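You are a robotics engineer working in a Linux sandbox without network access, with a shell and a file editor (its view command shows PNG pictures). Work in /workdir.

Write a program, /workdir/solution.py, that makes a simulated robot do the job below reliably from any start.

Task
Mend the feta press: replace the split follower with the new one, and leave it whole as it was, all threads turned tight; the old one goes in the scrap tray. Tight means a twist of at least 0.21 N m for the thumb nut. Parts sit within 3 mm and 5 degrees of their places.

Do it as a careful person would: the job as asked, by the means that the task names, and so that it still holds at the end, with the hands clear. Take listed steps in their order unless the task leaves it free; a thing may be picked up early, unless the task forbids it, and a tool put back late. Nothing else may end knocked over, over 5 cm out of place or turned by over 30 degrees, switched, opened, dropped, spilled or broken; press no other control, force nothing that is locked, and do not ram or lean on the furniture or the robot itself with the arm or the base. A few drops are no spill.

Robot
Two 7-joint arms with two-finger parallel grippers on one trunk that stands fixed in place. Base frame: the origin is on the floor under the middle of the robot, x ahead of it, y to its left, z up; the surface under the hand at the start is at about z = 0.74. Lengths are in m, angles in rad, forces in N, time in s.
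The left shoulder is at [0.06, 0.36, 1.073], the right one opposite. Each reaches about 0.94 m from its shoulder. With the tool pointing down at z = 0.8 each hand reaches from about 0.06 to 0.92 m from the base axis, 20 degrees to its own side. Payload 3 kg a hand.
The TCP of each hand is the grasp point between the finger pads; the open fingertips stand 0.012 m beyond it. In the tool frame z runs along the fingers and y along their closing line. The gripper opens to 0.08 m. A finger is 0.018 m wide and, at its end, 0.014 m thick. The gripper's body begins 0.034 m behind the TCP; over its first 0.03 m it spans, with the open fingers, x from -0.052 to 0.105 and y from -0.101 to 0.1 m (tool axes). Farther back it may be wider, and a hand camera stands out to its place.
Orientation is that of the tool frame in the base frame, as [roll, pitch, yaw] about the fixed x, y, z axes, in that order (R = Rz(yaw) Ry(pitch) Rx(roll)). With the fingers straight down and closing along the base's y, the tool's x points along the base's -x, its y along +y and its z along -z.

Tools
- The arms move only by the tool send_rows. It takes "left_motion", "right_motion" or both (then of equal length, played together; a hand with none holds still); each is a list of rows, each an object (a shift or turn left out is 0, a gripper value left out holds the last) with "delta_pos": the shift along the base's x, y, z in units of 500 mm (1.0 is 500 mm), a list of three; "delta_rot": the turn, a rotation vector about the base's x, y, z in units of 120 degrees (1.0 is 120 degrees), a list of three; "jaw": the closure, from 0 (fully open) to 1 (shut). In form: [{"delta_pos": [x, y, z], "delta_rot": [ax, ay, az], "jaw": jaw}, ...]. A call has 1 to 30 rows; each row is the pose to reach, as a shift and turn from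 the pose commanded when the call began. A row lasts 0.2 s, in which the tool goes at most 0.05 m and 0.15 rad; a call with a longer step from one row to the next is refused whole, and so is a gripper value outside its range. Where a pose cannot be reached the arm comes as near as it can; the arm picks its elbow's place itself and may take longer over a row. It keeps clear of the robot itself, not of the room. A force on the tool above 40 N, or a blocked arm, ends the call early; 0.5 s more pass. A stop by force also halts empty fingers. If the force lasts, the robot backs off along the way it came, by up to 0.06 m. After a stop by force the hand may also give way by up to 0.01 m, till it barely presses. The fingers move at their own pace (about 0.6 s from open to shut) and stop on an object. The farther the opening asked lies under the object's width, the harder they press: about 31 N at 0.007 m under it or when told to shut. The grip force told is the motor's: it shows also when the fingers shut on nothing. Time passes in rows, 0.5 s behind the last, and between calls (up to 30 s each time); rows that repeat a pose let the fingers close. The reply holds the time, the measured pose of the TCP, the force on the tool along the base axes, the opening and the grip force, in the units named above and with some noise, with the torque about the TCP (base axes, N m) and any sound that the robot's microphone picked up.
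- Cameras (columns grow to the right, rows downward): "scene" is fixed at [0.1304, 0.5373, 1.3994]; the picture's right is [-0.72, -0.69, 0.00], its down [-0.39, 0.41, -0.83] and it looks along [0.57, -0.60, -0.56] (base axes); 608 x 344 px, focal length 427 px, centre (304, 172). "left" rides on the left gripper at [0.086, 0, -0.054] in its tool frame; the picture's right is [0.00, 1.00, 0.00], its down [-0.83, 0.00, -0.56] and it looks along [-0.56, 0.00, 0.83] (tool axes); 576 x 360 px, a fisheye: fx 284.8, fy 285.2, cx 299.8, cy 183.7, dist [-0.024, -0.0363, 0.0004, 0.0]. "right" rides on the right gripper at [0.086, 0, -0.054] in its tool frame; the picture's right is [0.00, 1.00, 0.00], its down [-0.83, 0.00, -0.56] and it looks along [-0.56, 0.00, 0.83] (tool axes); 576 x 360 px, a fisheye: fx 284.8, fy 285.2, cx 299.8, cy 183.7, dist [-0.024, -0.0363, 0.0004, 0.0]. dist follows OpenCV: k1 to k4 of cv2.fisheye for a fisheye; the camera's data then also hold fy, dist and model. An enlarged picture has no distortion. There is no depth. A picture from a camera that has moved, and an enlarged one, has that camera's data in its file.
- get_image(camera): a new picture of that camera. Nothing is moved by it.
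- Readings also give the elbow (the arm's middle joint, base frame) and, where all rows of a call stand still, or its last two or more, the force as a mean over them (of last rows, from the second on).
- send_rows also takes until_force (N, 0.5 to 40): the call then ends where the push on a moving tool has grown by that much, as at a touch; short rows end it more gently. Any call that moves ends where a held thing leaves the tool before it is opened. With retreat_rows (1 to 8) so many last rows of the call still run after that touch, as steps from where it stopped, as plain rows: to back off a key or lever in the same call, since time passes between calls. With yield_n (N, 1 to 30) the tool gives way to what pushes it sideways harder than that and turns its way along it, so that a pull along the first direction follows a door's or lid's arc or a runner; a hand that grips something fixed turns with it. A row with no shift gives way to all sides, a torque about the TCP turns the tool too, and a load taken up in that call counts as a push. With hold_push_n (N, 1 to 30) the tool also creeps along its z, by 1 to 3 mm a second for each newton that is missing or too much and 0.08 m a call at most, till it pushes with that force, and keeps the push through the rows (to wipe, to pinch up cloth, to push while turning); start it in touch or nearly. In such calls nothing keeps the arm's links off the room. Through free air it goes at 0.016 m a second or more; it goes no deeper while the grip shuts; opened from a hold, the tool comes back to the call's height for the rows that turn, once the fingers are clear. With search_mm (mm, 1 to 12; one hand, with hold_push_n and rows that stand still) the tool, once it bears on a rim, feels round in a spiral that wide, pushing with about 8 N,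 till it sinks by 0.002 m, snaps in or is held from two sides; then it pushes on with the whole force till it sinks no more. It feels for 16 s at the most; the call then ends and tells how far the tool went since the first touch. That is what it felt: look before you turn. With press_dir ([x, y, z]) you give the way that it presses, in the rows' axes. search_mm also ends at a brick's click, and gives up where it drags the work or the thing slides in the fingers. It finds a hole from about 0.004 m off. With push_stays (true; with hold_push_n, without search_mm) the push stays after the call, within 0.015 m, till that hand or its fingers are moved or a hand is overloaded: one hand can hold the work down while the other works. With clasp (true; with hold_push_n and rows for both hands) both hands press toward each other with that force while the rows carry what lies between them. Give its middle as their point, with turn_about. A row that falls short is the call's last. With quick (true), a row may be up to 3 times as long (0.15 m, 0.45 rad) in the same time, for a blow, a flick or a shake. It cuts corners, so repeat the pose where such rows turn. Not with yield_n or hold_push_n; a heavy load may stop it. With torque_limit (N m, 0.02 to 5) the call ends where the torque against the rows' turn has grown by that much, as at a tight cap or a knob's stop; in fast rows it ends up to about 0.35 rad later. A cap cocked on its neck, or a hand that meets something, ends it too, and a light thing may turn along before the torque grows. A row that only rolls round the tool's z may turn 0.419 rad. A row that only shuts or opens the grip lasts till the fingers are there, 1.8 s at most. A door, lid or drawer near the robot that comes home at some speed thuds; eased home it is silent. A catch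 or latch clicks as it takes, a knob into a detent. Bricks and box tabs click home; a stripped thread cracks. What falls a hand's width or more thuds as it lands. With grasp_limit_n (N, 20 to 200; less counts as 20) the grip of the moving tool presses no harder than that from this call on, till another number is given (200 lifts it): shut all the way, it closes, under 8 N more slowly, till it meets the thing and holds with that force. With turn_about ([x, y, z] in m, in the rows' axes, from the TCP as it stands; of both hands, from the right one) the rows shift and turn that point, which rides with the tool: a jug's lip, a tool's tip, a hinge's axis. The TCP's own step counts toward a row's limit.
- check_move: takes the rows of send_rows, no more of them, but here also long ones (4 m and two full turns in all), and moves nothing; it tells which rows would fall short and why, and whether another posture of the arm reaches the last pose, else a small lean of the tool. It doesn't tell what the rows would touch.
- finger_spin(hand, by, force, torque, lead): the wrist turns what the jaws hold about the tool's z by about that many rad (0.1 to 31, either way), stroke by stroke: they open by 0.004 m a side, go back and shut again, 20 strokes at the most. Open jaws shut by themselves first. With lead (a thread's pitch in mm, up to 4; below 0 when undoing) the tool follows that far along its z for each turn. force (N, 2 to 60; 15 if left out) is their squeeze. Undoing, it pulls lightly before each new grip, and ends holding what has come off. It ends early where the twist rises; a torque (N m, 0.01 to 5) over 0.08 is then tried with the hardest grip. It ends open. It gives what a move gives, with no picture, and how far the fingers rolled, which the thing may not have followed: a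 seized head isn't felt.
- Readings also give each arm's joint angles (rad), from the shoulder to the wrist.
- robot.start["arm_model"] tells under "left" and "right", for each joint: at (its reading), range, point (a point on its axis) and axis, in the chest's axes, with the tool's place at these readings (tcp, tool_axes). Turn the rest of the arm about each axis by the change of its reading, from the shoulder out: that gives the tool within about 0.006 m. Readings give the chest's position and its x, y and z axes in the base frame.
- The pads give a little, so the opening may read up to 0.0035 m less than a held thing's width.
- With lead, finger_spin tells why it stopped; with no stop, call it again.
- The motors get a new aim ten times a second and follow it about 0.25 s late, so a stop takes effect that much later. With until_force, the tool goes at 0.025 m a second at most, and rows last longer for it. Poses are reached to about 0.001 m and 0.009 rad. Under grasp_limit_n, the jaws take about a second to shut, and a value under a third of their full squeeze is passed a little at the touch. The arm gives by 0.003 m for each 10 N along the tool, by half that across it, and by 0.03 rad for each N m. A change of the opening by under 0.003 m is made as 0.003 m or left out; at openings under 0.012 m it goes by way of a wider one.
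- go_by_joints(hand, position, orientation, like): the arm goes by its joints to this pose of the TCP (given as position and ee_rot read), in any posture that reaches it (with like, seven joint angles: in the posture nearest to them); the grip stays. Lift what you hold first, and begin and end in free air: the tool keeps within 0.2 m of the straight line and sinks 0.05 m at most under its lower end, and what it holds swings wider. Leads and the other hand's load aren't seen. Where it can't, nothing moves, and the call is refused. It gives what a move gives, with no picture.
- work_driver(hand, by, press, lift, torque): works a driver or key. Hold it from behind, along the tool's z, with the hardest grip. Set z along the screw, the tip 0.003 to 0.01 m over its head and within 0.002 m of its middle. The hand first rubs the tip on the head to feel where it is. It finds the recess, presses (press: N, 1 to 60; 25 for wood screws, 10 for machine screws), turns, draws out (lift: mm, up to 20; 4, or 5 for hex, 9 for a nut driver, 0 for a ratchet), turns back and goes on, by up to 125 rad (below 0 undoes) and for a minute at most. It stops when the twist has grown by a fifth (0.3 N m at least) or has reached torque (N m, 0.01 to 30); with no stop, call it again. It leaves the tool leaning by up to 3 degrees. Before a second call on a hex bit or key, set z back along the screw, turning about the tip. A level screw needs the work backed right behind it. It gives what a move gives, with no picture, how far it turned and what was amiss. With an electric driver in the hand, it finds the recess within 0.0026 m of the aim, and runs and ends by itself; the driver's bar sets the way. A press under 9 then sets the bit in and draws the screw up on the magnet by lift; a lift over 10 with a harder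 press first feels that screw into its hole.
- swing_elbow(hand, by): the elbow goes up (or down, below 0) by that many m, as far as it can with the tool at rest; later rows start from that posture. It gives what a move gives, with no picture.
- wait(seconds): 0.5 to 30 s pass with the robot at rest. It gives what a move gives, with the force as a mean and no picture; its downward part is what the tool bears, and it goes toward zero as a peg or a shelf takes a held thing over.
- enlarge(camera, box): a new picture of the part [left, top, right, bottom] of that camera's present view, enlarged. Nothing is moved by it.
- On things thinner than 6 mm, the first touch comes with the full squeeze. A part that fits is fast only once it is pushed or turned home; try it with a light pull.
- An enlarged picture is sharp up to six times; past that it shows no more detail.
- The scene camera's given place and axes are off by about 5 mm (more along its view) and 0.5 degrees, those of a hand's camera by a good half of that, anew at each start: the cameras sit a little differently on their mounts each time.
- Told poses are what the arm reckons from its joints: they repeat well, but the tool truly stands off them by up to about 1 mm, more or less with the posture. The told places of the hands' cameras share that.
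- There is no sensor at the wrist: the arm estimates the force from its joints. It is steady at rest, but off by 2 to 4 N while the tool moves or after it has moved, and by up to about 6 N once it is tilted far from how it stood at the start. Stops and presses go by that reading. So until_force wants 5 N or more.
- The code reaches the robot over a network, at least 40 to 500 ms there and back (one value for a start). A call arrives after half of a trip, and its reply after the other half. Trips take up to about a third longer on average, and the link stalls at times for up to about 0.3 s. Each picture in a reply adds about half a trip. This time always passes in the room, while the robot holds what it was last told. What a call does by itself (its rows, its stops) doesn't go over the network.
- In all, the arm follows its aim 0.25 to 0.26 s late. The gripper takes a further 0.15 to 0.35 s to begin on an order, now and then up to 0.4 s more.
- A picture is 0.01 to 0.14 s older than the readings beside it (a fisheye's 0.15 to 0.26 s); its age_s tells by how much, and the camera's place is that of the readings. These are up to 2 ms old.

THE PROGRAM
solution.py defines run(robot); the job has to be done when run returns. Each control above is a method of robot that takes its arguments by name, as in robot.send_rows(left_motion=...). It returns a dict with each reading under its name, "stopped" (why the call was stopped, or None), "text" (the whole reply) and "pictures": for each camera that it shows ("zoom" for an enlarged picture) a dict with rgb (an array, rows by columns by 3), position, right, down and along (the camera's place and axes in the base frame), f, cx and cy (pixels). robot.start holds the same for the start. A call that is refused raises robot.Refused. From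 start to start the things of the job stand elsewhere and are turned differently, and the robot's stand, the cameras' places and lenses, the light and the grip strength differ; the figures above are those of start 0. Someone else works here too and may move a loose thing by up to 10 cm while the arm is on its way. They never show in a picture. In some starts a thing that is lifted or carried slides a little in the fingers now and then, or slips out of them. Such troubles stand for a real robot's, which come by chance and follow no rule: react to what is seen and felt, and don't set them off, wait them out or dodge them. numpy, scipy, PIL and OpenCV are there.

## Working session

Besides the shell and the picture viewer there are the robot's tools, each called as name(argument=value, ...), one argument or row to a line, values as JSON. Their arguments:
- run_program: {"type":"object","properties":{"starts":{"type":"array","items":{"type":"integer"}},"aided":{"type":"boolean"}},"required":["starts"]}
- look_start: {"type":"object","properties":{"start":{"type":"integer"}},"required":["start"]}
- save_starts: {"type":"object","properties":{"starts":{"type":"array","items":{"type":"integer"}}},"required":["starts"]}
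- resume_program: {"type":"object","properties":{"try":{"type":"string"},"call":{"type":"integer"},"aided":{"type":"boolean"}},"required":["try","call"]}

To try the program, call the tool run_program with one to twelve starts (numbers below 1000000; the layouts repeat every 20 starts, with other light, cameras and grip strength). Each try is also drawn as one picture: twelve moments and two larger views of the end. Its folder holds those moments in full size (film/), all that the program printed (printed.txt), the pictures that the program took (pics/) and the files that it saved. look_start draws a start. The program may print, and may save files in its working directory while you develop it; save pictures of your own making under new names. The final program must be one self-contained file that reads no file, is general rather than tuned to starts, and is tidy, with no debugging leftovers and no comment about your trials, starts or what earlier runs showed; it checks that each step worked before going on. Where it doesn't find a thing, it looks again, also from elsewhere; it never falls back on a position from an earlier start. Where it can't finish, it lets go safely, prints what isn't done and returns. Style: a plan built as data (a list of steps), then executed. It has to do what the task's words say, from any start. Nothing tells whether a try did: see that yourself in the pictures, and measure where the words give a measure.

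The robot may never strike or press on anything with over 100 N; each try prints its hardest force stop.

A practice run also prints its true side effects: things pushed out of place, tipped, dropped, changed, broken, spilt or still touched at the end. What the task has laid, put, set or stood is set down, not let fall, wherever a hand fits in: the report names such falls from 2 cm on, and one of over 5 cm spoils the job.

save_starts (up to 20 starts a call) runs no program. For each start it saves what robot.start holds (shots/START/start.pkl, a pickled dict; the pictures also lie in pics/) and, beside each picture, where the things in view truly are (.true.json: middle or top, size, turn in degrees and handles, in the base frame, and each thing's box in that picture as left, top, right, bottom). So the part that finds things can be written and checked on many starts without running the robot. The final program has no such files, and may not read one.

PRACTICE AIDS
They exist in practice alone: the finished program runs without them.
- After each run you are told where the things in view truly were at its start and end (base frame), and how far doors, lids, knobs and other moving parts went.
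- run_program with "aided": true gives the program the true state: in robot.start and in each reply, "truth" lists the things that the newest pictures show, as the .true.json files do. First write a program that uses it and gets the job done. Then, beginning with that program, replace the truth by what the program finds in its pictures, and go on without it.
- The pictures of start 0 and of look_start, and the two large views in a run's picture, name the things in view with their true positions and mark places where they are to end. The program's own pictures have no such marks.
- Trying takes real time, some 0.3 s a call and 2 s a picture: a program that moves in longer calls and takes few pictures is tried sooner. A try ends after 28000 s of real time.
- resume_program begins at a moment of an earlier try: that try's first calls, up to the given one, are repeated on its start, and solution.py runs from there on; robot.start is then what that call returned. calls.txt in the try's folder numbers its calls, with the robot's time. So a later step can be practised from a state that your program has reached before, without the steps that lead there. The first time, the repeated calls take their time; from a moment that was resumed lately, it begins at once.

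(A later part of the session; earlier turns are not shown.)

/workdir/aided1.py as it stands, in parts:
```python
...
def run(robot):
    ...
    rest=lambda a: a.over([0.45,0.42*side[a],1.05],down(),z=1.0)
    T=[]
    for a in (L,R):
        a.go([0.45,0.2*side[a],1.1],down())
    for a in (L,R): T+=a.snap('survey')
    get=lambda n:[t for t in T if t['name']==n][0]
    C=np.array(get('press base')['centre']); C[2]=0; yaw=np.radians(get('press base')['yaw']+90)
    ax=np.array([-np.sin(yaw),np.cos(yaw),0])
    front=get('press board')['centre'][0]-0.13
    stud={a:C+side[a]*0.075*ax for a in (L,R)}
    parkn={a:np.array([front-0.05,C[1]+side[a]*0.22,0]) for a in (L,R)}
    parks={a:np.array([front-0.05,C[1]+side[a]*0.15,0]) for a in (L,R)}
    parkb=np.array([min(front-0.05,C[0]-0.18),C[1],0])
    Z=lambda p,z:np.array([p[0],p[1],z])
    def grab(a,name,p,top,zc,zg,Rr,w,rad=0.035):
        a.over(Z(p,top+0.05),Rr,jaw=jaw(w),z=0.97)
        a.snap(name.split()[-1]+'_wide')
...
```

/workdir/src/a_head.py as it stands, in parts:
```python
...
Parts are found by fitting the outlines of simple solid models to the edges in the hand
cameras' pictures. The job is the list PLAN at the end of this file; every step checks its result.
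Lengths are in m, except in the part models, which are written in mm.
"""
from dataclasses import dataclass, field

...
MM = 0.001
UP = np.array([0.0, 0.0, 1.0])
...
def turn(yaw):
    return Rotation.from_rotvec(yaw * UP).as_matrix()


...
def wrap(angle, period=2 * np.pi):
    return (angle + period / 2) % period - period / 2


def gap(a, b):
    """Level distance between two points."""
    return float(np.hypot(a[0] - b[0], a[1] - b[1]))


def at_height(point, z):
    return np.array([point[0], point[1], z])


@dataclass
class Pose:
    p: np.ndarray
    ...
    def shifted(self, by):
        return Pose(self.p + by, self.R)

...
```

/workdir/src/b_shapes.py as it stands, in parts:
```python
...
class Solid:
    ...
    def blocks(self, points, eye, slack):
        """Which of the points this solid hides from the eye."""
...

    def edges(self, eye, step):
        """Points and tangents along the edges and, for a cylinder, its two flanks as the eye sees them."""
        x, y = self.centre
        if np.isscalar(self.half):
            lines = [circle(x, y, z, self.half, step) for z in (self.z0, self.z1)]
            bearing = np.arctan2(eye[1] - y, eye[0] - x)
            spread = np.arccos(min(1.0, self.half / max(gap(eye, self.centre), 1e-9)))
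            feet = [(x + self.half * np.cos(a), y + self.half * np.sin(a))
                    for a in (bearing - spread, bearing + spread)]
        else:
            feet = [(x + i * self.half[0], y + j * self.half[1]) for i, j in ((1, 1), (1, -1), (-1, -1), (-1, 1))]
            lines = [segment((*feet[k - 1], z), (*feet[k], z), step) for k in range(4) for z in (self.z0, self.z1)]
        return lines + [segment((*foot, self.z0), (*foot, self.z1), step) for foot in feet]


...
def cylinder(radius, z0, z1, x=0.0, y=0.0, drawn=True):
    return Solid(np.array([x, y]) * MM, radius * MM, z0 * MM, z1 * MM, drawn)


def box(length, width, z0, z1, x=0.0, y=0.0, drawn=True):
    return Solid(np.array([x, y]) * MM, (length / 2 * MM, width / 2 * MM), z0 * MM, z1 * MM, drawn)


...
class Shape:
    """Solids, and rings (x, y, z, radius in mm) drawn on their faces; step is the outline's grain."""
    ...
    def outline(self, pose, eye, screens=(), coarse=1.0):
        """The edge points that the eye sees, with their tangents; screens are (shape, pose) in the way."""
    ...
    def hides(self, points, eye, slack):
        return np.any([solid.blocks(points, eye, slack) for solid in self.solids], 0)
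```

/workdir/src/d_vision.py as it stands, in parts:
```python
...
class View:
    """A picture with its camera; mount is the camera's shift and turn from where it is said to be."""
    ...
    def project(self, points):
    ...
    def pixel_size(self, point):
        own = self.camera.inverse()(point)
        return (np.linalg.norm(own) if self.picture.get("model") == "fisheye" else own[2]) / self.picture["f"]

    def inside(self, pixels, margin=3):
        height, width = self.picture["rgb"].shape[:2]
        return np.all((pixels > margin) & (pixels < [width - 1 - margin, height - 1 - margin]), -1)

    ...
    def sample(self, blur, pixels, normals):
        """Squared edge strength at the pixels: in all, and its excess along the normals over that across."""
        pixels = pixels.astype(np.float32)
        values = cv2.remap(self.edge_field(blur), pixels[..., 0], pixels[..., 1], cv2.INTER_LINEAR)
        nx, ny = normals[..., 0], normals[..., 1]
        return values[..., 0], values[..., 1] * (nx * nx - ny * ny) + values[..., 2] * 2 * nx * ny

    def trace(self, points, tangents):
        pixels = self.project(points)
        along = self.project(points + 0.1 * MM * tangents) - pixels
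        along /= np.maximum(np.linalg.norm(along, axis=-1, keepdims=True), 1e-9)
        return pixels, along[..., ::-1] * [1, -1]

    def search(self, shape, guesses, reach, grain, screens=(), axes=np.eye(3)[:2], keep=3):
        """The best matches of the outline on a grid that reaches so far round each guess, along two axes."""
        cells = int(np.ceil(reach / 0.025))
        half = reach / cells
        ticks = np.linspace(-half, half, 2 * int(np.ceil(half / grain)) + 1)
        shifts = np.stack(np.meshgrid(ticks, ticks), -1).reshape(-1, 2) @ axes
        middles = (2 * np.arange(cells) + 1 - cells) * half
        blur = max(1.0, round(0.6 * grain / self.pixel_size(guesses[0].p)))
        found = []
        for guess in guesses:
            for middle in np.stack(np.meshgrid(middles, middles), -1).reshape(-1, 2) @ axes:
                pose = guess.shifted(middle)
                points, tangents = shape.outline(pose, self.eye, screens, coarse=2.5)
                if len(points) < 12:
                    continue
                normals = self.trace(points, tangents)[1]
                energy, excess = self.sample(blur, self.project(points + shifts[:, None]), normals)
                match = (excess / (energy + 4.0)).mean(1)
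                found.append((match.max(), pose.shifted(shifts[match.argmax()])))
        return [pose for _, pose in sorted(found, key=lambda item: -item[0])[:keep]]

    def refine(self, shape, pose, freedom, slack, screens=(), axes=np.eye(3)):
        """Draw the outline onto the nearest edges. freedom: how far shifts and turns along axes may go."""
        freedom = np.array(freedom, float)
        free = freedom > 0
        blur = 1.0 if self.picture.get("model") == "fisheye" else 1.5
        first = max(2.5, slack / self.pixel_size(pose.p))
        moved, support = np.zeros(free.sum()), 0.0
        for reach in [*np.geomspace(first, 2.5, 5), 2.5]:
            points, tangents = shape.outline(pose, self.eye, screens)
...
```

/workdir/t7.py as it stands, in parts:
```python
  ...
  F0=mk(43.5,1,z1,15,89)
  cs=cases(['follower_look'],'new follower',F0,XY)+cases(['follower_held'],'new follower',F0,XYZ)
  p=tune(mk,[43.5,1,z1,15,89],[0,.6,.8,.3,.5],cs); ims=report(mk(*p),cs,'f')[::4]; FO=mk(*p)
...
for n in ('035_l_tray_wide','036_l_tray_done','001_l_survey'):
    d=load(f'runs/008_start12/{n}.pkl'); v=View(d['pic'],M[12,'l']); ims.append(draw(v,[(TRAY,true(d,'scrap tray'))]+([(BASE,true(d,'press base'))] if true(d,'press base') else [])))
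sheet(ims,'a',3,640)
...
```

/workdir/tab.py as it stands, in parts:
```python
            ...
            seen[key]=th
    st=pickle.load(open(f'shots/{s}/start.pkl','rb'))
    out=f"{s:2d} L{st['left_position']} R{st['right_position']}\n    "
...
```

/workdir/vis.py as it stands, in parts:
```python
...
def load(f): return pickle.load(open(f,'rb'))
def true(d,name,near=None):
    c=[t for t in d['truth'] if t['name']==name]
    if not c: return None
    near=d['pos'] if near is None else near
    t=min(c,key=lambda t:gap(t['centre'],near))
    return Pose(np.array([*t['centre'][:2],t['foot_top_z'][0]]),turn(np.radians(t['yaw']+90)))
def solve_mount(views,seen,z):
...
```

View /workdir/v/a.png

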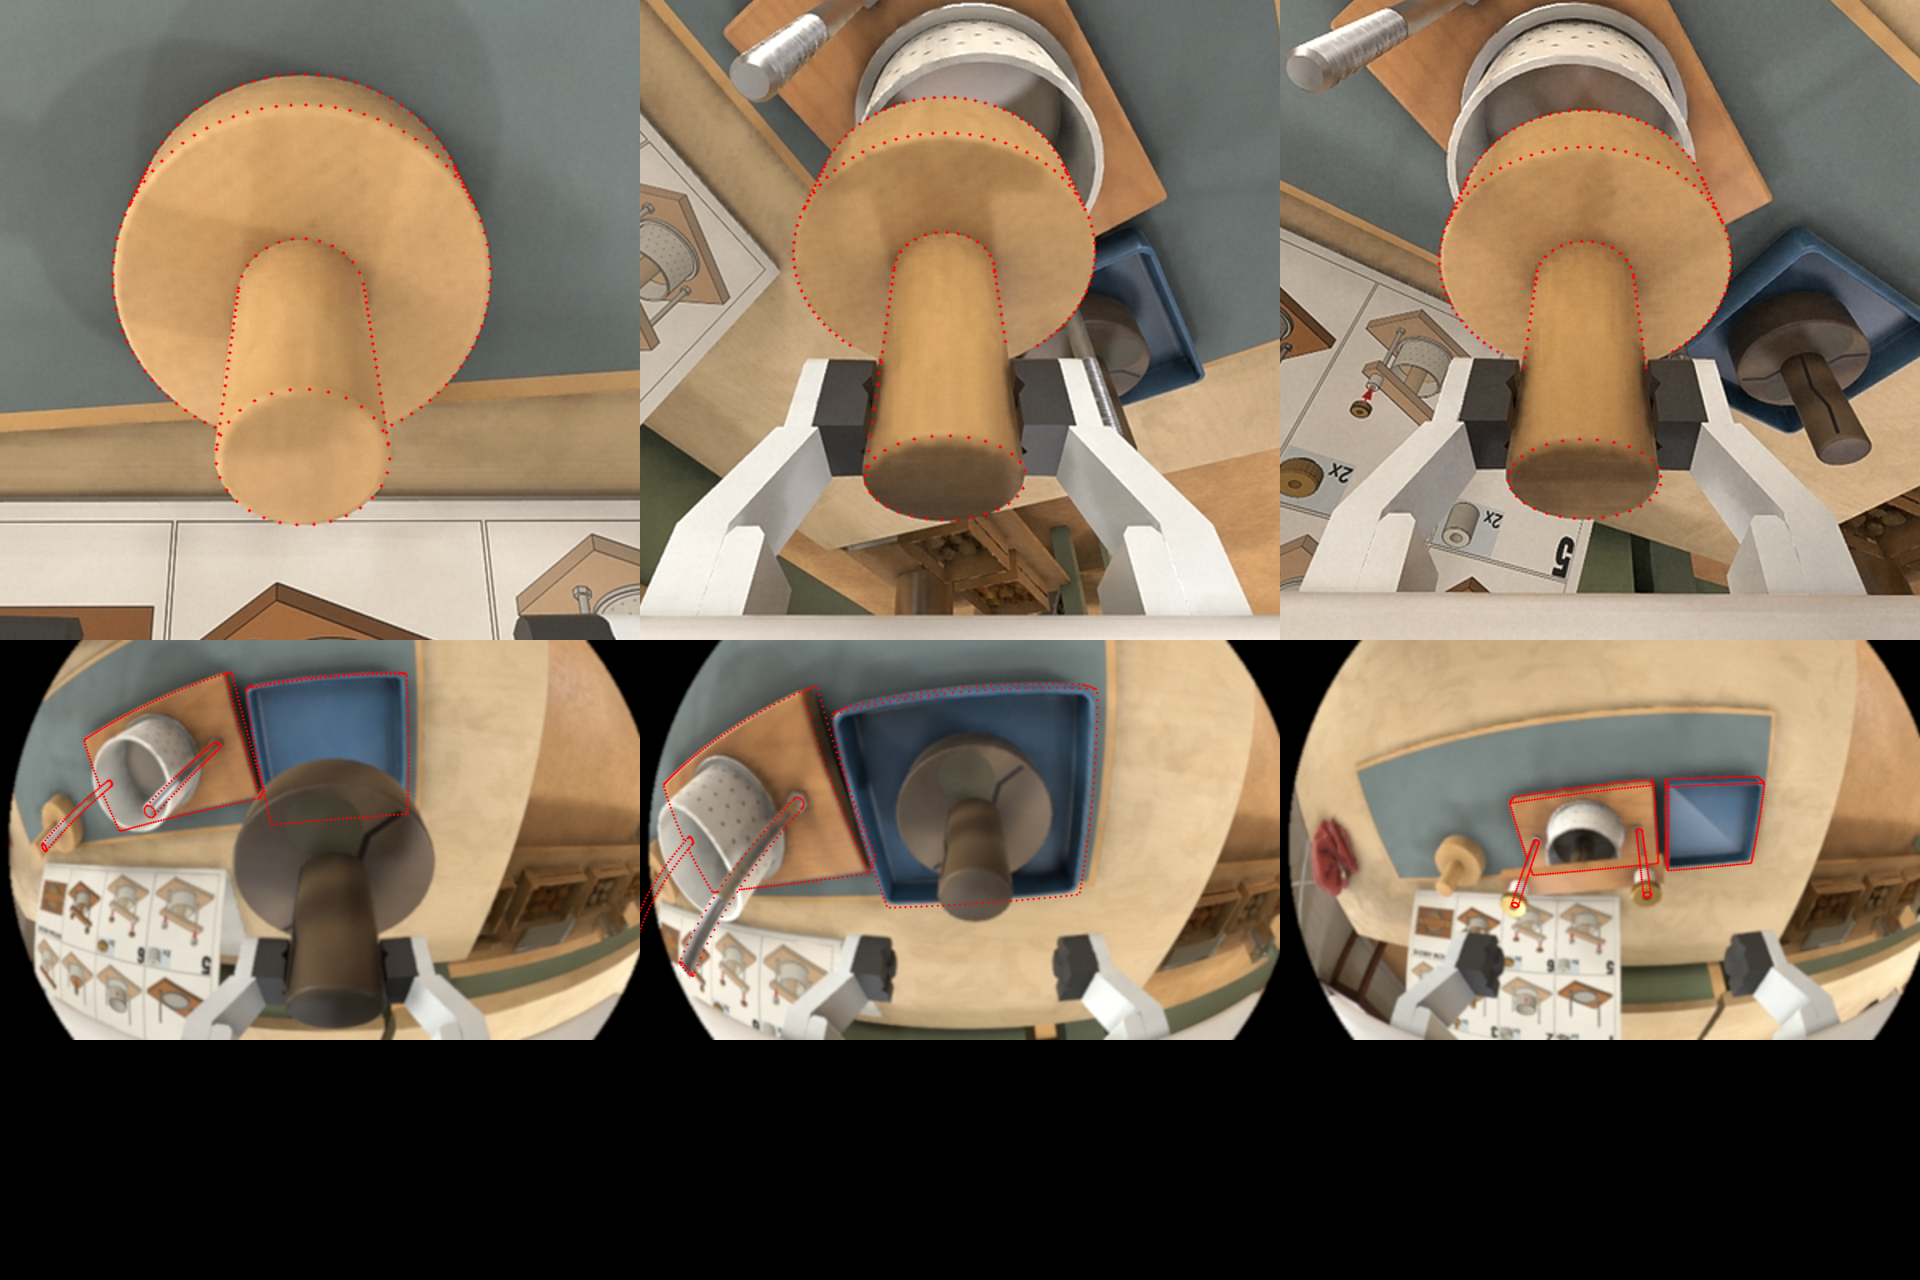

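```bash
cd /workdir; for s in 12 3 2; do echo == $s; grep -E "^(touch|do|free|tight|open|undo[01]|undo10)" runs/009_start$s/printed.txt | sed -E 's/nut \[\(\[[0-9.]+, [-0-9.]+, /nz /; s/base.*\)\]//' | cut -c1-210; done; ls runs/005_start0 runs/006_start0 runs/007_start1| head -30
```

```text
== 12
undo0 t 13.9 p [0.5943, 0.2351, 0.91] F [0.9, -2.3, 0.3] Tz -0.21 w 0.0313 j1,7 0.365 1.168 nz 0.904], 145.0, 0)]  None
undo1 t 21.1 p [0.5942, 0.2353, 0.9106] F [-0.2, -0.7, 1.8] Tz -0.3 w 0.0313 j1,7 0.333 1.178 nz 0.904], 14.0, 0)]  None
undo10 t 85.0 p [0.5948, 0.2356, 0.9178] F [0.7, 1.5, 2.1] Tz -0.33 w 0.0292 j1,7 0.318 1.18 nz 0.911], -103.0, 0)]  None
touch t 98.2 p [0.5945, 0.2359, 0.9172] F [3.2, 2.5, 3.0] Tz -0.17 w 0.0292 j1,7 0.316 1.208 nz 0.91], -101.0, 0)]  stopped in row 13 (left hand): the force on the tool changed by as much as was asked; the 
do0 t 101.6 p [0.5953, 0.2364, 0.9163] F [3.1, 6.8, 0.7] Tz -0.18 w 0.0295 j1,7 -0.141 -2.67 nz 0.91], 31.0, 0)]  None
do1 t 108.9 p [0.5952, 0.2363, 0.9152] F [5.9, 4.8, 1.1] Tz -0.26 w 0.0295 j1,7 -0.161 -2.669 nz 0.909], 166.0, 0)]  None
do2 t 116.7 p [0.5954, 0.2365, 0.9141] F [1.5, 4.4, 1.6] Tz -0.35 w 0.0295 j1,7 -0.176 -2.67 nz 0.908], -59.0, 0)]  None
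do3 t 124.5 p [0.5947, 0.2362, 0.914] F [1.9, 2.4, 1.7] Tz -0.18 w 0.0295 j1,7 -0.185 -2.665 nz 0.907], 75.0, 0)]  None
do4 t 133.7 p [0.5949, 0.2363, 0.9128] F [0.3, 3.8, 1.5] Tz -0.24 w 0.0295 j1,7 -0.131 -2.674 nz 0.906], -149.0, 0)]  None
do5 t 141.4 p [0.5953, 0.2363, 0.9122] F [0.8, 2.2, 1.3] Tz -0.26 w 0.0295 j1,7 -0.157 -2.674 nz 0.906], -14.0, 0)]  None
do6 t 149.2 p [0.5954, 0.2362, 0.9113] F [1.7, 4.5, 0.1] Tz -0.3 w 0.0295 j1,7 -0.175 -2.665 nz 0.905], 120.0, 0)]  None
do7 t 157.4 p [0.595, 0.2364, 0.9105] F [2.8, 2.4, 0.6] Tz -0.43 w 0.0295 j1,7 -0.185 -2.655 nz 0.904], -104.0, 0)]  None
do8 t 164.6 p [0.5947, 0.2365, 0.9105] F [2.9, 1.4, 1.4] Tz -0.33 w 0.0295 j1,7 0.065 -0.628 nz 0.904], 151.0, 0)]  stopped in row 7 (left hand): the torque grew by the amount asked; the commanded pose is n
free t 167.3 p [0.5947, 0.2364, 0.9106] F [1.8, 2.2, -0.1] Tz -0.4 w 0.0425 j1,7 0.045 -0.78 nz 0.904], 151.0, 0)]  None
tight t 175.1 p [0.5949, 0.2366, 0.9105] F [1.5, 3.5, 1.6] Tz -0.31 w 0.0306 j1,7 -0.026 -1.36 nz 0.904], 116.0, 0)]  None
open t 176.9 p [0.5949, 0.2366, 0.9105] F [1.4, 3.2, 1.5] Tz -0.31 w 0.0425 j1,7 -0.026 -1.36 nz 0.904], 116.0, 0)]  None
tight t 183.9 p [0.5951, 0.2365, 0.9104] F [1.9, 0.7, 1.1] Tz -0.29 w 0.0302 j1,7 -0.099 -1.936 nz 0.903], 82.0, 0)]  None
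open t 185.6 p [0.5951, 0.2366, 0.9104] F [2.0, 1.4, 1.0] Tz -0.31 w 0.0425 j1,7 -0.099 -1.936 nz 0.903], 82.0, 0)]  None
== 3
undo0 t 11.0 p [0.6381, -0.0261, 0.9103] F [1.9, -0.7, 0.3] Tz -0.07 w 0.0293 j1,7 -0.105 -2.52 nz 0.904], 126.0, 0)]  None
undo1 t 18.5 p [0.6378, -0.0261, 0.9106] F [0.3, -0.2, -0.3] Tz -0.14 w 0.0293 j1,7 -0.106 -2.522 nz 0.904], -9.0, 0)]  None
undo10 t 88.7 p [0.6379, -0.0265, 0.9176] F [2.4, -0.1, -1.0] Tz -0.16 w 0.0293 j1,7 -0.106 -2.525 nz 0.912], -145.0, 0)]  None
touch t 101.0 p [0.6377, -0.0264, 0.9168] F [3.7, 0.0, -0.2] Tz -0.1 w 0.0293 j1,7 -0.134 -2.744 nz 0.91], -131.0, 0)]  stopped in row 15 (right hand): the force on the tool changed by as much as was asked; the
do0 t 104.2 p [0.6378, -0.0263, 0.9159] F [0.7, -1.7, 2.1] Tz -0.08 w 0.0293 j1,7 0.447 0.939 nz 0.91], 1.0, 0)]  None
do1 t 112.4 p [0.6375, -0.0262, 0.9152] F [-0.6, -2.9, 0.4] Tz -0.14 w 0.0293 j1,7 0.454 0.96 nz 0.909], 135.0, 0)]  None
do2 t 120.6 p [0.6376, -0.0264, 0.9145] F [-1.3, -2.8, -0.1] Tz -0.13 w 0.0293 j1,7 0.471 0.944 nz 0.908], -90.0, 0)]  None
do3 t 130.1 p [0.6374, -0.0262, 0.9136] F [1.7, -2.3, 0.2] Tz -0.12 w 0.0293 j1,7 0.485 0.939 nz 0.907], 45.0, 0)]  None
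do4 t 137.7 p [0.638, -0.0265, 0.9131] F [1.1, 0.5, 0.9] Tz 0.02 w 0.0293 j1,7 0.494 0.929 nz 0.906], -180.0, 0)]  None
do5 t 145.4 p [0.6378, -0.0262, 0.9118] F [2.9, -1.0, 0.0] Tz -0.1 w 0.0293 j1,7 0.482 0.937 nz 0.906], -45.0, 0)]  None
do6 t 153.0 p [0.6376, -0.0262, 0.9108] F [2.6, -1.9, -0.4] Tz -0.06 w 0.0293 j1,7 0.496 0.935 nz 0.905], 90.0, 0)]  None
do7 t 160.5 p [0.6378, -0.0259, 0.9099] F [1.6, -1.1, 0.3] Tz -0.14 w 0.0293 j1,7 0.501 0.929 nz 0.904], -135.0, 0)]  None
do8 t 168.1 p [0.6376, -0.0263, 0.9093] F [1.0, 1.0, 0.3] Tz -0.1 w 0.0293 j1,7 0.483 0.934 nz 0.903], 0.0, 0)]  None
do9 t 175.5 p [0.6375, -0.0251, 0.9093] F [1.9, 4.0, 0.1] Tz -0.21 w 0.0293 j1,7 0.244 -0.595 nz 0.903], -131.0, 0)]  stopped in row 9 (right hand): the torque grew by the amount asked; the commanded pose is 
free t 177.9 p [0.6383, -0.027, 0.9096] F [2.4, -1.8, -0.9] Tz -0.22 w 0.0425 j1,7 0.213 -0.777 nz 0.903], -131.0, 0)]  None
tight t 181.4 p [0.6378, -0.0267, 0.9093] F [1.0, -1.0, 0.7] Tz -0.21 w 0.0293 j1,7 0.248 -0.565 nz 0.903], -133.0, 0)]  stopped in row 10 (right hand): the torque grew by the amount asked; the commanded pose i
open t 182.9 p [0.6378, -0.0267, 0.9093] F [0.9, -0.9, 0.8] Tz -0.2 w 0.0421 j1,7 0.248 -0.565 nz 0.903], -133.0, 0)]  None
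tight t 184.9 p [0.6378, -0.0265, 0.9093] F [0.8, 0.0, 1.1] Tz -0.29 w 0.0293 j1,7 0.25 -0.559 nz 0.903], -132.0, 0)]  stopped in row 3 (right hand): the torque grew by the amount asked; the commanded pose is 
open t 186.5 p [0.6378, -0.0265, 0.9093] F [0.7, -0.2, 1.1] Tz -0.16 w 0.0421 j1,7 0.25 -0.56 nz 0.903], -133.0, 0)]  None
== 2
undo0 t 13.2 p [0.6948, 0.1022, 0.9094] F [-4.9, -0.8, -0.5] Tz -0.2 w 0.0293 j1,7 0.426 1.138 nz 0.904], 112.0, 0)]  None
undo1 t 20.8 p [0.6958, 0.1039, 0.9104] F [-3.5, -3.2, -0.3] Tz -0.04 w 0.0293 j1,7 0.433 1.129 nz 0.904], -24.0, 0)]  None
undo10 t 81.5 p [0.6964, 0.1039, 0.9175] F [-0.5, -1.2, 0.6] Tz -0.22 w 0.0293 j1,7 0.422 1.131 nz 0.91], -158.0, 0)]  None
touch t 93.1 p [0.6964, 0.1039, 0.9176] F [1.3, -1.5, 0.9] Tz -0.06 w 0.0293 j1,7 0.433 1.204 nz 0.91], -153.0, 0)]  stopped in row 14 (left hand): the force on the tool changed by as much as was asked; the 
do0 t 96.2 p [0.697, 0.1044, 0.9169] F [2.6, 1.4, -0.2] Tz -0.4 w 0.0295 j1,7 -0.127 -2.496 nz 0.91], -22.0, 0)]  None
do1 t 104.3 p [0.6966, 0.1046, 0.9161] F [0.0, -0.7, 0.3] Tz -0.24 w 0.0295 j1,7 0.03 -1.482 nz 0.909], 176.0, 0)]  stopped in row 9 (left hand): the torque grew by the amount asked; the commanded pose is n
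free t 106.9 p [0.6967, 0.1048, 0.9161] F [1.3, 0.0, 0.1] Tz -0.18 w 0.0424 j1,7 0.127 -0.836 nz 0.909], 176.0, 0)]  None
tight t 114.3 p [0.6966, 0.1044, 0.9161] F [1.5, 0.8, 0.8] Tz -0.36 w 0.0293 j1,7 0.042 -1.393 nz 0.909], 136.0, 0)]  None
open t 115.6 p [0.6966, 0.1043, 0.9161] F [1.4, 0.5, 0.6] Tz -0.37 w 0.0422 j1,7 0.044 -1.393 nz 0.909], 136.0, 0)]  None
tight t 123.5 p [0.6966, 0.1044, 0.916] F [0.8, 0.1, 1.0] Tz -0.21 w 0.0293 j1,7 -0.04 -1.951 nz 0.909], 101.0, 0)]  None
open t 125.0 p [0.6966, 0.1044, 0.916] F [0.9, 0.3, 0.8] Tz -0.2 w 0.0422 j1,7 -0.04 -1.951 nz 0.909], 101.0, 0)]  None
runs/005_start0:
calls.txt
film
film.png
pics
printed.txt
solution.py
spin0.pkl
spin0.png
spin1.pkl
spin1.png
spin2.pkl
spin2.png
touch.pkl
touch.png

runs/006_start0:
calls.txt
film
film.png
pics
printed.txt
solution.py

runs/007_start1:
calls.txt
film
film.png
pics
printed.txt
```

```bash
cd /workdir; cut -c1-220 runs/006_start0/printed.txt | tail -50; cut -c1-200 runs/007_start1/printed.txt | tail -40
```

```text
at t 357.5 p [0.6222, -0.1137, 0.9087] r [3.14, -0.009, -2.03] F [0.1, -0.3, 1.0] T [0.08, 0.03, 0.15] w 0.0453 0.0 stop None | right joints allow a turn about the tool's z of: [3.316, -3.491]
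(array([0.082, 0.032, 0.146]), array([0.01 , 0.011, 0.005]), np.float64(-2.03), [0.16, -0.22, 0.89])
shut t 374.1 p [0.6223, -0.1138, 0.9088] r [3.14, -0.009, -2.03] F [0.3, -0.3, 0.9] T [0.08, 0.04, 0.14] w 0.0294 30.8 stop None | right joints allow a turn about the tool's z of: [3.316, -3.491]
(array([0.083, 0.033, 0.128]), array([0.008, 0.008, 0.006]), np.float64(-2.03), [0.25, -0.25, 0.98])
0 (array([0.046, 0.092, 0.382]), array([0.03 , 0.051, 0.026]), np.float64(-2.055), [0.94, 0.07, 1.31]) None []
   truth [('press base', [0.636, -0.041, 0.828], -100.0, 0), ('thumb nut', [0.649, 0.033, 0.903], -100.0, 0), ('thumb nut', [0.622, -0.114, 0.903], -51.0, 0)]
1 (array([0.201, 0.094, 0.414]), array([0.008, 0.021, 0.011]), np.float64(-2.082), [1.44, -0.55, 1.72]) None []
   truth [('press base', [0.636, -0.041, 0.828], -100.0, 0), ('thumb nut', [0.649, 0.033, 0.903], -100.0, 0), ('thumb nut', [0.622, -0.114, 0.903], -52.0, 0)]
2 (array([ 0.21 , -0.066,  0.568]), array([0.018, 0.017, 0.035]), np.float64(-2.1093), [1.26, -1.48, 1.97]) None []
   truth [('press base', [0.636, -0.041, 0.828], -100.0, 0), ('thumb nut', [0.649, 0.033, 0.903], -100.0, 0), ('thumb nut', [0.622, -0.114, 0.903], -53.0, 0)]
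3 (array([ 0.175, -0.062,  0.651]), array([0.014, 0.014, 0.021]), np.float64(-2.1357), [0.8, -1.24, 1.55]) None []
   truth [('press base', [0.636, -0.041, 0.828], -100.0, 0), ('thumb nut', [0.649, 0.033, 0.903], -100.0, 0), ('thumb nut', [0.622, -0.114, 0.903], -53.0, 0)]
4 (array([ 0.115, -0.012,  0.648]), array([0.01 , 0.008, 0.039]), np.float64(-2.1628), [0.91, -0.49, 1.61]) None []
   truth [('press base', [0.636, -0.041, 0.828], -100.0, 0), ('thumb nut', [0.649, 0.033, 0.903], -100.0, 0), ('thumb nut', [0.622, -0.114, 0.903], -53.0, 0)]
5 (array([0.219, 0.145, 0.559]), array([0.026, 0.01 , 0.061]), np.float64(-2.1973), [1.42, -0.3, 0.78]) None []
   truth [('press base', [0.636, -0.041, 0.828], -100.0, 0), ('thumb nut', [0.649, 0.033, 0.903], -100.0, 0), ('thumb nut', [0.622, -0.114, 0.903], -53.0, 0)]
6 (array([0.097, 0.086, 0.664]), array([0.015, 0.009, 0.017]), np.float64(-2.226), [-0.94, 0.6, 0.52]) None []
   truth [('press base', [0.636, -0.041, 0.828], -100.0, 0), ('thumb nut', [0.649, 0.033, 0.903], -100.0, 0), ('thumb nut', [0.622, -0.114, 0.903], -53.0, 0)]
7 (array([0.078, 0.08 , 0.607]), array([0.011, 0.011, 0.026]), np.float64(-2.2592), [1.33, -0.9, 0.3]) None []
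   truth [('press base', [0.636, -0.041, 0.828], -101.0, 0), ('thumb nut', [0.649, 0.033, 0.903], -101.0, 0), ('thumb nut', [0.622, -0.114, 0.903], -53.0, 0)]
8 (array([0.14 , 0.088, 0.545]), array([0.011, 0.007, 0.019]), np.float64(-2.2905), [1.22, -0.91, -0.17]) None []
   truth [('press base', [0.636, -0.041, 0.828], -101.0, 0), ('thumb nut', [0.649, 0.033, 0.903], -101.0, 0), ('thumb nut', [0.622, -0.114, 0.903], -54.0, 0)]
9 (array([0.318, 0.101, 0.439]), array([0.02 , 0.014, 0.03 ]), np.float64(-2.32), [0.41, -1.57, 0.5]) None []
   truth [('press base', [0.636, -0.041, 0.828], -101.0, 0), ('thumb nut', [0.649, 0.033, 0.903], -101.0, 0), ('thumb nut', [0.622, -0.114, 0.903], -54.0, 0)]
10 (array([ 0.2  , -0.134,  0.419]), array([0.007, 0.011, 0.018]), np.float64(-2.3522), [-2.52, -0.16, 0.65]) None []
   truth [('press base', [0.636, -0.041, 0.828], -101.0, 0), ('thumb nut', [0.65, 0.033, 0.903], -101.0, 0), ('thumb nut', [0.622, -0.114, 0.903], -54.0, 0)]
11 (array([0.155, 0.021, 0.408]), array([0.013, 0.009, 0.034]), np.float64(-2.3795), [0.13, -0.64, 1.59]) None []
   truth [('press base', [0.636, -0.041, 0.828], -101.0, 0), ('thumb nut', [0.65, 0.033, 0.903], -101.0, 0), ('thumb nut', [0.622, -0.114, 0.903], -54.0, 0)]
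12 (array([ 0.242, -0.049,  0.345]), array([0.007, 0.012, 0.016]), np.float64(-2.4147), [0.01, -0.83, 1.41]) None []
   truth [('press base', [0.636, -0.041, 0.828], -101.0, 0), ('thumb nut', [0.65, 0.033, 0.903], -101.0, 0), ('thumb nut', [0.622, -0.114, 0.903], -54.0, 0)]
13 (array([0.131, 0.042, 0.312]), array([0.008, 0.013, 0.019]), np.float64(-2.4405), [1.25, -1.16, 0.84]) None []
   truth [('press base', [0.636, -0.041, 0.828], -101.0, 0), ('thumb nut', [0.65, 0.033, 0.903], -101.0, 0), ('thumb nut', [0.622, -0.114, 0.903], -54.0, 0)]
 open (array([-0.5, -0.5,  0.1]), array([ 1., -0., -1.]))
 open up (array([-0.4, -0.6, -0.1]), array([ 1., -0., -1.]))
 open up (array([-0.2, -0.5, -0.5]), array([ 1., -0., -1.]))
 open up (array([-0.5, -0.6, -0.3]), array([ 1., -0., -1.]))
far (array([-0.5, -0.8, -0.3]), array([-2.,  0., -0.]))
down (array([0.8, 0.8, 0.3]), array([ 4.,  2., -0.]))
wait (array([0.7, 0.8, 0.3]), array([ 4.,  2., -0.]))
 fix (array([ 0.4, -0.4,  0.5]), array([ 4.,  2., -0.]))
 fix (array([-0.4,  0.2, -0.4]), array([-9., -2.,  0.]))
 fix (array([-0.4,  0. , -0.4]), array([4., 2., 1.]))
 fix (array([ 0.6, -0.2,  0.5]), array([4., 2., 1.]))
 step (array([0. , 0. , 0.2]), array([ 1., -7.,  1.]))
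 step (array([ 0.1,  0.1, -0.2]), array([-6.,  5.,  1.]))
 step (array([-0.3,  0. ,  0.3]), array([4., 2., 1.]))
 step (array([ 0. ,  0.2, -0.3]), array([ 0., -5.,  1.]))
 step (array([-0.3,  0.2,  0. ]), array([ 0., -5.,  1.]))
 open (array([-0.1,  0.4, -0.3]), array([-4.,  2.,  1.]))
 open (array([ 0.2,  0.4, -0.3]), array([-4.,  2.,  1.]))
 open (array([ 0. ,  0.2, -0.1]), array([-4.,  2.,  1.]))
 open up (array([ 0. ,  0.3, -0.2]), array([-4.,  2.,  1.]))
 open up (array([0. , 0.3, 0.2]), array([-4.,  2.,  1.]))
 open up (array([ 0.2,  0.4, -0.7]), array([-4.,  2.,  1.]))
far (array([0.2, 0.2, 0.3]), array([2., 0., 1.]))
down (array([-0.3,  0. , -0.6]), array([ 6., -2., -1.]))
wait (array([-0.3, -0.1, -0.5]), array([ 6., -2., -1.]))
 fix (array([0.4, 0.4, 0.2]), array([-4.,  2.,  1.]))
 fix (array([0.2, 0.2, 0.6]), array([ 6., -2.,  0.]))
 fix (array([-0.3, -0.8, -0.8]), array([-4.,  2.,  1.]))
 fix (array([0. , 0.2, 0.2]), array([-4.,  2.,  1.]))
 step (array([-0.3,  0. , -0.3]), array([ 5., -2.,  1.]))
 step (array([-0.2,  0.2,  0.3]), array([ 5., -2.,  1.]))
 step (array([ 0.3,  0. , -0.2]), array([-2.,  1., -1.]))
 step (array([0.2, 0.2, 0.3]), array([-2.,  1., -1.]))
 step (array([ 0.1,  0.1, -0.5]), array([-2.,  1., -1.]))
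 open (array([-0.2, -0.3, -0.8]), array([-2.,  1., -1.]))
 open (array([ 0.3,  0. , -0.5]), array([-2.,  1., -1.]))
 open (array([ 0.3,  0.1, -0.2]), array([-2.,  1., -1.]))
 open up (array([0.1, 0. , 0.2]), array([-2.,  1., -1.]))
 open up (array([ 0. , -0.1, -0.3]), array([-2.,  1., -1.]))
 open up (array([0. , 0.1, 0.2]), array([-2.,  1., -1.]))
```

```bash
cd /workdir; python3 - <<'E'
s=open('src/b_shapes.py').read()
s=s.replace('''    def edges(self, eye, step):''','''    def distances(self, points):
        """Level distances of the points from the solid's footprint, below 0 inside it."""
        offset = np.abs(points[:, :2] - self.centre)
        return np.hypot(*offset.T) - self.half if np.isscalar(self.half) else (offset - self.half).max(1)

    def edges(self, eye, step):''')
s=s.replace('''        return np.any([solid.blocks(points, eye, slack) for solid in self.solids], 0)
''','''        return np.any([solid.blocks(points, eye, slack) for solid in self.solids], 0)

    def clearance(self, points):
        """How far the points pass beside the shape when they come down from above."""
        return min(solid.distances(points[points[:, 2] < solid.z1 + MM]).min(initial=1.0) for solid in self.solids)

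    def solids_at(self, offset):
        return [replace(solid, centre=solid.centre + offset[:2], z0=solid.z0 + offset[2], z1=solid.z1 + offset[2])
                for solid in self.solids]
''')
open('src/b_shapes.py','w').write(s)
s=open('src/a_head.py').read()
s=s.replace("import dataclass, field","import dataclass, field, replace")
open('src/a_head.py','w').write(s)
s=open('src/d_vision.py').read()
a=s.index('    def search('); b=s.index('    def refine(')
s=s[:a]+'''    def search(self, shape, guesses, reach, grain, screens=(), axes=np.eye(3)[:2], keep=3):
        """The best matches of the outline on a grid that reaches so far round each guess, along two axes."""
        reach = np.broadcast_to(reach, 2)
        cells = np.ceil(reach / 0.03).astype(int)
        halves = reach / cells
        shifts = grid(*(np.linspace(-half, half, 2 * int(np.ceil(half / grain)) + 1) for half in halves)) @ axes
        middles = grid(*((2 * np.arange(n) + 1 - n) * half for n, half in zip(cells, halves))) @ axes
        blur = max(1.0, round(0.6 * grain / self.pixel_size(guesses[0].p)))
        found = []
        for guess in guesses:
            whole = len(shape.outline(guess, self.eye, coarse=2.5)[0])
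            for middle in middles:
                pose = guess.shifted(middle)
                points, tangents = shape.outline(pose, self.eye, screens, coarse=2.5)
                pixels, normals = self.trace(points, tangents)
                if self.inside(pixels).sum() < 0.25 * whole:
                    continue
                energy, excess = self.sample(blur, self.project(points + shifts[:, None]), normals)
                match = (excess / (energy + 4.0)).sum(1) / max(len(points), 0.7 * whole)
                found.append((match.max(), pose.shifted(shifts[match.argmax()])))
        return [pose for _, pose in sorted(found, key=lambda item: -item[0])[:keep]]

'''+s[b:]
open('src/d_vision.py','w').write(s)
s=open('src/a_head.py').read()
s=s.replace('''@dataclass
class Pose:''','''def grid(*ticks):
    return np.stack(np.meshgrid(*ticks), -1).reshape(-1, len(ticks))


@dataclass
class Pose:''')
open('src/a_head.py','w').write(s)
E
cat > src/c_models.py <<'E'

@dataclass
class Kind:
    """period: the turn after which it looks the same, 0 if round. grip: the TCP's height over its foot."""
    shape: Shape
    height: float
    period: float = 0.0
    width: float = 0.0
    grip: float = 0.0

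    @property
    def grain(self):
        """The step of a search for it in a wide picture."""
        return 1.4 * self.shape.step


STUD_SPAN = 75
NUT = Kind(Shape([cylinder(15.9, 6.3, 15), cylinder(9, 0, 6.3), cylinder(14.6, 15, 15.9, drawn=False)],
                 [(0, 0, 16, 4.33), (0, 0, 16, 14.9)]), 16 * MM, width=31 * MM, grip=14 * MM)
SPACER = Kind(Shape([cylinder(11, 0.6, 19.6)], [(0, 0, 20, 4.6)]), 20 * MM, width=22 * MM, grip=16 * MM)
BAR = Kind(Shape([box(31.6, 196, 0, 16)], [(0, STUD_SPAN, 16, 5), (0, -STUD_SPAN, 16, 5)], 3 * MM),
           16 * MM, np.pi, width=32 * MM, grip=17 * MM)
FOLLOWER = Kind(Shape([cylinder(43.5, 1.5, 28.6), cylinder(14.8, 28.6, 88.8)], step=3 * MM),
                90 * MM, width=30 * MM, grip=78 * MM)
HOOP = Kind(Shape([cylinder(47.9, 8, 60)], [(0, 0, 60, 44.6)], 3 * MM), 60 * MM)
STUD = Kind(Shape([cylinder(4, -10, -1.5), cylinder(2.9, -1.5, -0.1, drawn=False)], [(0, 0, 0, 2.95)], 0.8 * MM), 0.0)
BASE = Kind(Shape([box(130, 200, 0, 20), cylinder(3.8, 26, 157, y=STUD_SPAN), cylinder(3.8, 26, 157, y=-STUD_SPAN)],
                  step=4 * MM), 158 * MM, np.pi)
TRAY = Kind(Shape([box(138, 138, 0, 24.5)], step=4 * MM), 25 * MM, np.pi / 2)
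BOARD = Kind(Shape([box(260, 700, 0, 9), box(244, 684, 8.5, 9.1)], step=7 * MM), 9 * MM, np.pi)
E
cat > t8.py <<'E'
from vis import *
import time
def tru(T,name):
    c=[t for t in T if t['name']==name]
    return Pose(np.array([*c[0]['centre'][:2],c[0]['foot_top_z'][0]]),turn(wrap(np.radians(c[0]['yaw']+90),np.pi))) if c else None
seats=[(HOOP,(0,0,20)),(BAR,(0,0,110))]+[(k,(0,s*75,z)) for s in (1,-1) for k,z in ((SPACER,126),(NUT,146))]
PRESS=Shape(BASE.shape.solids+[s for k,o in seats for s in k.shape.solids_at(np.array(o)*MM)],[(0,0,80,44.6)],4*MM)
FL=[.02,.02,0,0,0,.2]
def best(v,shape,guesses,reach,grain,scr=(),free=FL,keep=4):
    fs=[v.refine(shape,p,free,1.5*grain,scr) for p in v.search(shape,guesses,reach,grain,scr,keep=keep)]
    return sorted(fs,key=lambda f:-f.support)
def rep(n,fs,T,per):
    f=fs[0]; others=[g.support for g in fs if gap(g.pose.p,T.p)>.02]
    return '%s %4.0f %3.0f %.2f/%.2f'%(n,gap(f.pose.p,T.p)*1000,np.degrees(wrap(f.pose.yaw-T.yaw,per)) if per else 0,f.support,max(others+[0]))
def do(tag,pic,T):
    v=View(pic); t0=time.time(); out=[]
    P=tru(T,'press base'); C=np.array([.6,0,.749])
    if P:
        hs=v.search(HOOP.shape,[Pose(C+.02*UP)],(.2,.4),HOOP.grain,keep=3)
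        fs=sorted(sum([best(v,PRESS,[Pose(h.p-.02*UP,turn(y)) for y in np.radians(np.arange(-90,90,6))],.006,.004,keep=1) for h in hs],[]),key=lambda f:-f.support)
        out.append(rep('press',fs,P,np.pi)); scr=[(PRESS,P)]
    else: scr=[]
    t1=time.time()
    for n,k,reach,z in (('press board',BOARD,(.12,.24),.74),('scrap tray',TRAY,(.18,.45),.749),('new follower',FOLLOWER,(.18,.45),.749)):
        Q=tru(T,n)
        if Q is None: continue
        ys=[0] if not k.period else np.radians(np.arange(-12,13,3)) if k is BOARD else np.radians(np.arange(-45,45,10))
        out.append(rep(n[-5:],best(v,k.shape,[Pose(at_height(C,z),turn(y)) for y in ys],reach,k.grain,scr,FL if k.period else [.02,.02,0,0,0,0]),Q,k.period))
    print(tag,' | '.join(out),'t %.1f %.1f'%(t1-t0,time.time()-t1),flush=True)
for f in sorted(glob.glob('runs/008_start*/*survey.pkl')):
    d=load(f); do(f[14:-11],d['pic'],d['truth'])
import json
for s in range(0,20,3):
    st=load(f'shots/{s}/start.pkl')
    for h in ('left','right'):
        j=glob.glob(f'shots/{s}/pics/*{h}*.true.json')[0]; T=json.load(open(j)); T=T if isinstance(T,list) else T.get('things',T)
        do(f'{s}{h[0]} {np.round(st[h+"_position"],2)}',st['pictures'][h],T)
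E
time python3 t8.py
```

```text
12/001_l press   32 -24 0.37/0.37 | board    2  -0 0.85/0.00 |  tray    3  -1 0.83/0.00 | lower    4   0 0.79/0.00 t 1.5 4.3
12/002_r press   62  85 0.33/0.33 | board    0   1 0.74/0.00 |  tray    4  -1 0.79/0.75 | lower    3   0 0.83/0.00 t 1.5 4.5
15/001_l press    6   0 0.73/0.40 | board   10  -0 0.78/0.72 |  tray    6  -0 0.84/0.61 | lower    5   0 0.76/0.49 t 1.4 4.5
15/002_r press   38 -13 0.32/0.32 | board    2   0 0.88/0.64 |  tray    4  -0 0.86/0.00 | lower    1   0 0.82/0.41 t 1.5 4.5
18/001_l press    3  -0 0.86/0.38 | board    3  -0 0.81/0.00 |  tray    5   1 0.84/0.66 | lower    4   0 0.82/0.51 t 1.5 4.7
18/002_r press  266   5 0.33/0.33 | board   10   0 0.84/0.00 |  tray    1  -0 0.83/0.48 | lower    2   0 0.87/0.45 t 1.3 4.6
2/001_l press   10   0 0.81/0.40 |  tray   10  -0 0.87/0.70 | lower   10   0 0.88/0.47 t 1.3 3.0
2/002_r press  133  48 0.32/0.32 |  tray    6  -0 0.83/0.68 | lower    4   0 0.93/0.35 t 1.4 3.1
0l [0.64 0.21 1.11] press  343  48 0.35/0.35 | board    4   0 0.78/0.00 |  tray    3   0 0.92/0.66 | lower    9   0 0.75/0.37 t 1.5 4.2
0r [ 0.5  -0.21  1.07] press   48  34 0.31/0.31 | board    4   0 0.78/0.00 |  tray    2  -1 0.85/0.59 | lower    4   0 0.81/0.29 t 1.4 4.4
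3l [0.58 0.34 1.14] press    8  -0 0.71/0.29 | board    7  -0 0.90/0.00 |  tray    4  -1 0.89/0.57 | lower   12   0 0.76/0.54 t 1.5 4.4
3r [ 0.56 -0.21  1.09] press  198 -76 0.34/0.34 | board   11  -0 0.82/0.00 |  tray    4  -0 0.81/0.60 | lower    3   0 0.82/0.52 t 1.4 4.5
6l [0.57 0.4  1.11] press  359 -83 0.35/0.35 |  tray    5  -0 0.87/0.68 | lower    4   0 0.80/0.00 t 1.5 3.0
6r [ 0.5  -0.17  1.17] press  253   8 0.33/0.33 |  tray   38  -5 0.63/0.63 | lower    4   0 0.76/0.42 t 1.6 3.2
9l [0.56 0.2  1.09] press  341  48 0.36/0.36 | board    3  -0 0.85/0.00 |  tray    6  -0 0.87/0.67 | lower    4   0 0.80/0.48 t 1.4 4.3
9r [ 0.62 -0.2   1.14] press  185  84 0.26/0.26 | board    4   0 0.89/0.00 |  tray    2  -0 0.83/0.69 | lower    3   0 0.86/0.45 t 1.4 4.3
12l [0.41 0.37 1.1 ] press   51 -88 0.34/0.34 | board    6   1 0.73/0.00 |  tray    1   0 0.80/0.62 | lower    6   0 0.78/0.00 t 1.3 4.6
12r [ 0.41 -0.06  1.08] press    4   0 0.78/0.31 | board    3  -0 0.84/0.00 |  tray    4  -1 0.84/0.62 | lower    3   0 0.84/0.00 t 1.5 3.3
15l [0.41 0.06 1.08] press    6   0 0.77/0.37 | board    5  -0 0.85/0.00 |  tray    8  -1 0.87/0.61 | lower    5   0 0.85/0.45 t 1.2 4.5
15r [ 0.52 -0.27  1.1 ] press  214 -85 0.24/0.24 | board    2   0 0.89/0.00 |  tray    3   0 0.71/0.59 | lower    1   0 0.74/0.47 t 1.6 4.1
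18l [0.47 0.24 1.14] press    3   0 0.83/0.42 | board    5   0 0.86/0.00 |  tray    4   1 0.88/0.63 | lower    4   0 0.82/0.52 t 1.6 4.7
18r [ 0.61 -0.25  1.09] press    1   0 0.83/0.22 | board    9   0 0.80/0.00 |  tray    1  -1 0.76/0.69 | lower    1   0 0.78/0.36 t 1.4 4.8
real	2m4.277s
user	2m3.520s
sys	0m0.340s
```

```bash
cd /workdir; python3 - <<'E'
s=open('t8.py').read()
a=s.index("        hs=v.search"); b=s.index("        out.append(rep('press'")
s=s[:a]+"        Bd=tru(T,'press board'); C2=at_height(Bd.p,.749) if Bd else C\n        fs=best(v,PRESS,[Pose(C2,turn(y)) for y in np.radians(np.arange(-90,90,8))],(.09,.27),.0056)\n"+s[b:]
s=s.replace("for n,k,reach,z in (('press board',BOARD,(.12,.24),.74),('scrap tray',TRAY,(.18,.45),.749),('new follower',FOLLOWER,(.18,.45),.749)):","for n,k,reach,z in ():")
open('t8b.py','w').write(s)
E
time python3 t8b.py; python3 - <<'E'
import sys; sys.path.insert(0,'/workdir')
from vis import *
for s in range(20):
    import json
    T={}
    for j in glob.glob(f'/workdir/shots/{s}/pics/*.true.json'):
        for t in json.load(open(j)) if isinstance(json.load(open(j)),list) else json.load(open(j))['things']: T[t['name']]=t
    b=np.array(T['press board']['centre']) if 'press board' in T else np.zeros(3)
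    print(s,b[:2],*[(n[-5:],np.round(np.array(T[n]['centre'])-b,2)[:2].tolist()) for n in ('press base','scrap tray','new follower') if n in T])
E
```

```text
12/001_l press    1   0 0.74/0.00 t 7.0 0.0
12/002_r press    4   0 0.74/0.00 t 6.8 0.0
15/001_l press    6   0 0.73/0.00 t 6.4 0.0
15/002_r press    2   0 0.78/0.00 t 6.9 0.0
18/001_l press    3   0 0.86/0.43 t 6.9 0.0
18/002_r press    1   0 0.76/0.00 t 6.8 0.0
2/001_l press   10   0 0.81/0.51 t 6.7 0.0
2/002_r press    5   1 0.66/0.00 t 7.4 0.0
0l [0.64 0.21 1.11] press    4   0 0.76/0.00 t 6.4 0.0
0r [ 0.5  -0.21  1.07] press    1   1 0.73/0.33 t 7.4 0.0
3l [0.58 0.34 1.14] press    8  -0 0.71/0.00 t 6.9 0.0
3r [ 0.56 -0.21  1.09] press    4   0 0.76/0.00 t 6.9 0.0
6l [0.57 0.4  1.11] press    3  -0 0.77/0.43 t 7.3 0.0
6r [ 0.5  -0.17  1.17] press    6  -1 0.75/0.00 t 7.5 0.0
9l [0.56 0.2  1.09] press    5   0 0.74/0.00 t 6.8 0.0
9r [ 0.62 -0.2   1.14] press    3  -0 0.80/0.00 t 6.7 0.0
12l [0.41 0.37 1.1 ] press    2   0 0.69/0.00 t 7.2 0.0
12r [ 0.41 -0.06  1.08] press    4   0 0.78/0.00 t 7.1 0.0
15l [0.41 0.06 1.08] press    6   0 0.77/0.00 t 7.1 0.0
15r [ 0.52 -0.27  1.1 ] press    3   0 0.78/0.36 t 7.0 0.0
18l [0.47 0.24 1.14] press    3   0 0.84/0.45 t 6.5 0.0
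18r [ 0.61 -0.25  1.09] press    1   0 0.83/0.00 t 7.4 0.0
0 [ 0.648 -0.005] (' base', [-0.01, -0.04]) (' tray', [0.04, 0.26]) ('lower', [0.04, -0.25])
1 [0.59  0.069] (' base', [-0.04, 0.07]) (' tray', [0.04, 0.26]) ('lower', [-0.02, -0.22])
2 [ 0.677 -0.021] (' base', [0.01, 0.05]) ('lower', [0.0, -0.19])
3 [0.624 0.043] (' base', [0.03, 0.01]) (' tray', [0.03, 0.26]) ('lower', [0.01, -0.19])
4 [ 0.638 -0.027] (' base', [-0.02, 0.04]) ('lower', [0.0, -0.16])
5 [ 0.595 -0.086] (' base', [-0.02, 0.05]) (' tray', [0.03, 0.26]) ('lower', [-0.02, -0.19])
6 [0. 0.] (' base', [0.61, 0.07]) (' tray', [0.63, 0.26]) ('lower', [0.55, -0.18])
7 [ 0.599 -0.038] (' base', [0.01, -0.01]) (' tray', [0.04, 0.26]) ('lower', [-0.04, -0.19])
8 [0. 0.] (' base', [0.6, -0.05]) (' tray', [0.62, 0.24]) ('lower', [0.58, -0.26])
9 [ 0.638 -0.015] (' base', [-0.02, -0.01]) (' tray', [0.05, 0.25]) ('lower', [-0.01, -0.2])
10 [ 0.585 -0.075] (' base', [0.02, 0.0]) (' tray', [0.04, 0.26]) ('lower', [0.03, -0.19])
11 [ 0.583 -0.058] (' base', [0.02, 0.01]) (' tray', [0.04, 0.26]) ('lower', [-0.02, -0.18])
12 [0.571 0.09 ] (' base', [0.03, 0.07]) (' tray', [0.02, 0.26]) ('lower', [0.09, -0.15])
13 [0.594 0.102] (' base', [-0.02, 0.03]) (' tray', [0.04, 0.25]) ('lower', [0.0, -0.22])
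14 [ 0.595 -0.048] (' base', [0.02, 0.06]) (' tray', [0.03, 0.26]) ('lower', [-0.05, -0.2])
15 [ 0.584 -0.148] (' base', [-0.01, 0.02]) (' tray', [0.03, 0.26]) ('lower', [0.01, -0.19])
16 [ 0.589 -0.061] (' base', [0.02, 0.01]) (' tray', [0.03, 0.26]) ('lower', [-0.01, -0.25])
17 [0.594 0.041] (' base', [0.02, 0.03]) (' tray', [0.04, 0.26]) ('lower', [-0.04, -0.16])
18 [ 0.638 -0.008] (' base', [-0.01, 0.04]) (' tray', [0.04, 0.25]) ('lower', [0.01, -0.24])
19 [ 0.627 -0.049] (' base', [0.04, -0.03]) (' tray', [0.06, 0.25]) ('lower', [0.01, -0.19])
real	2m33.970s
user	2m33.360s
sys	0m0.364s
```

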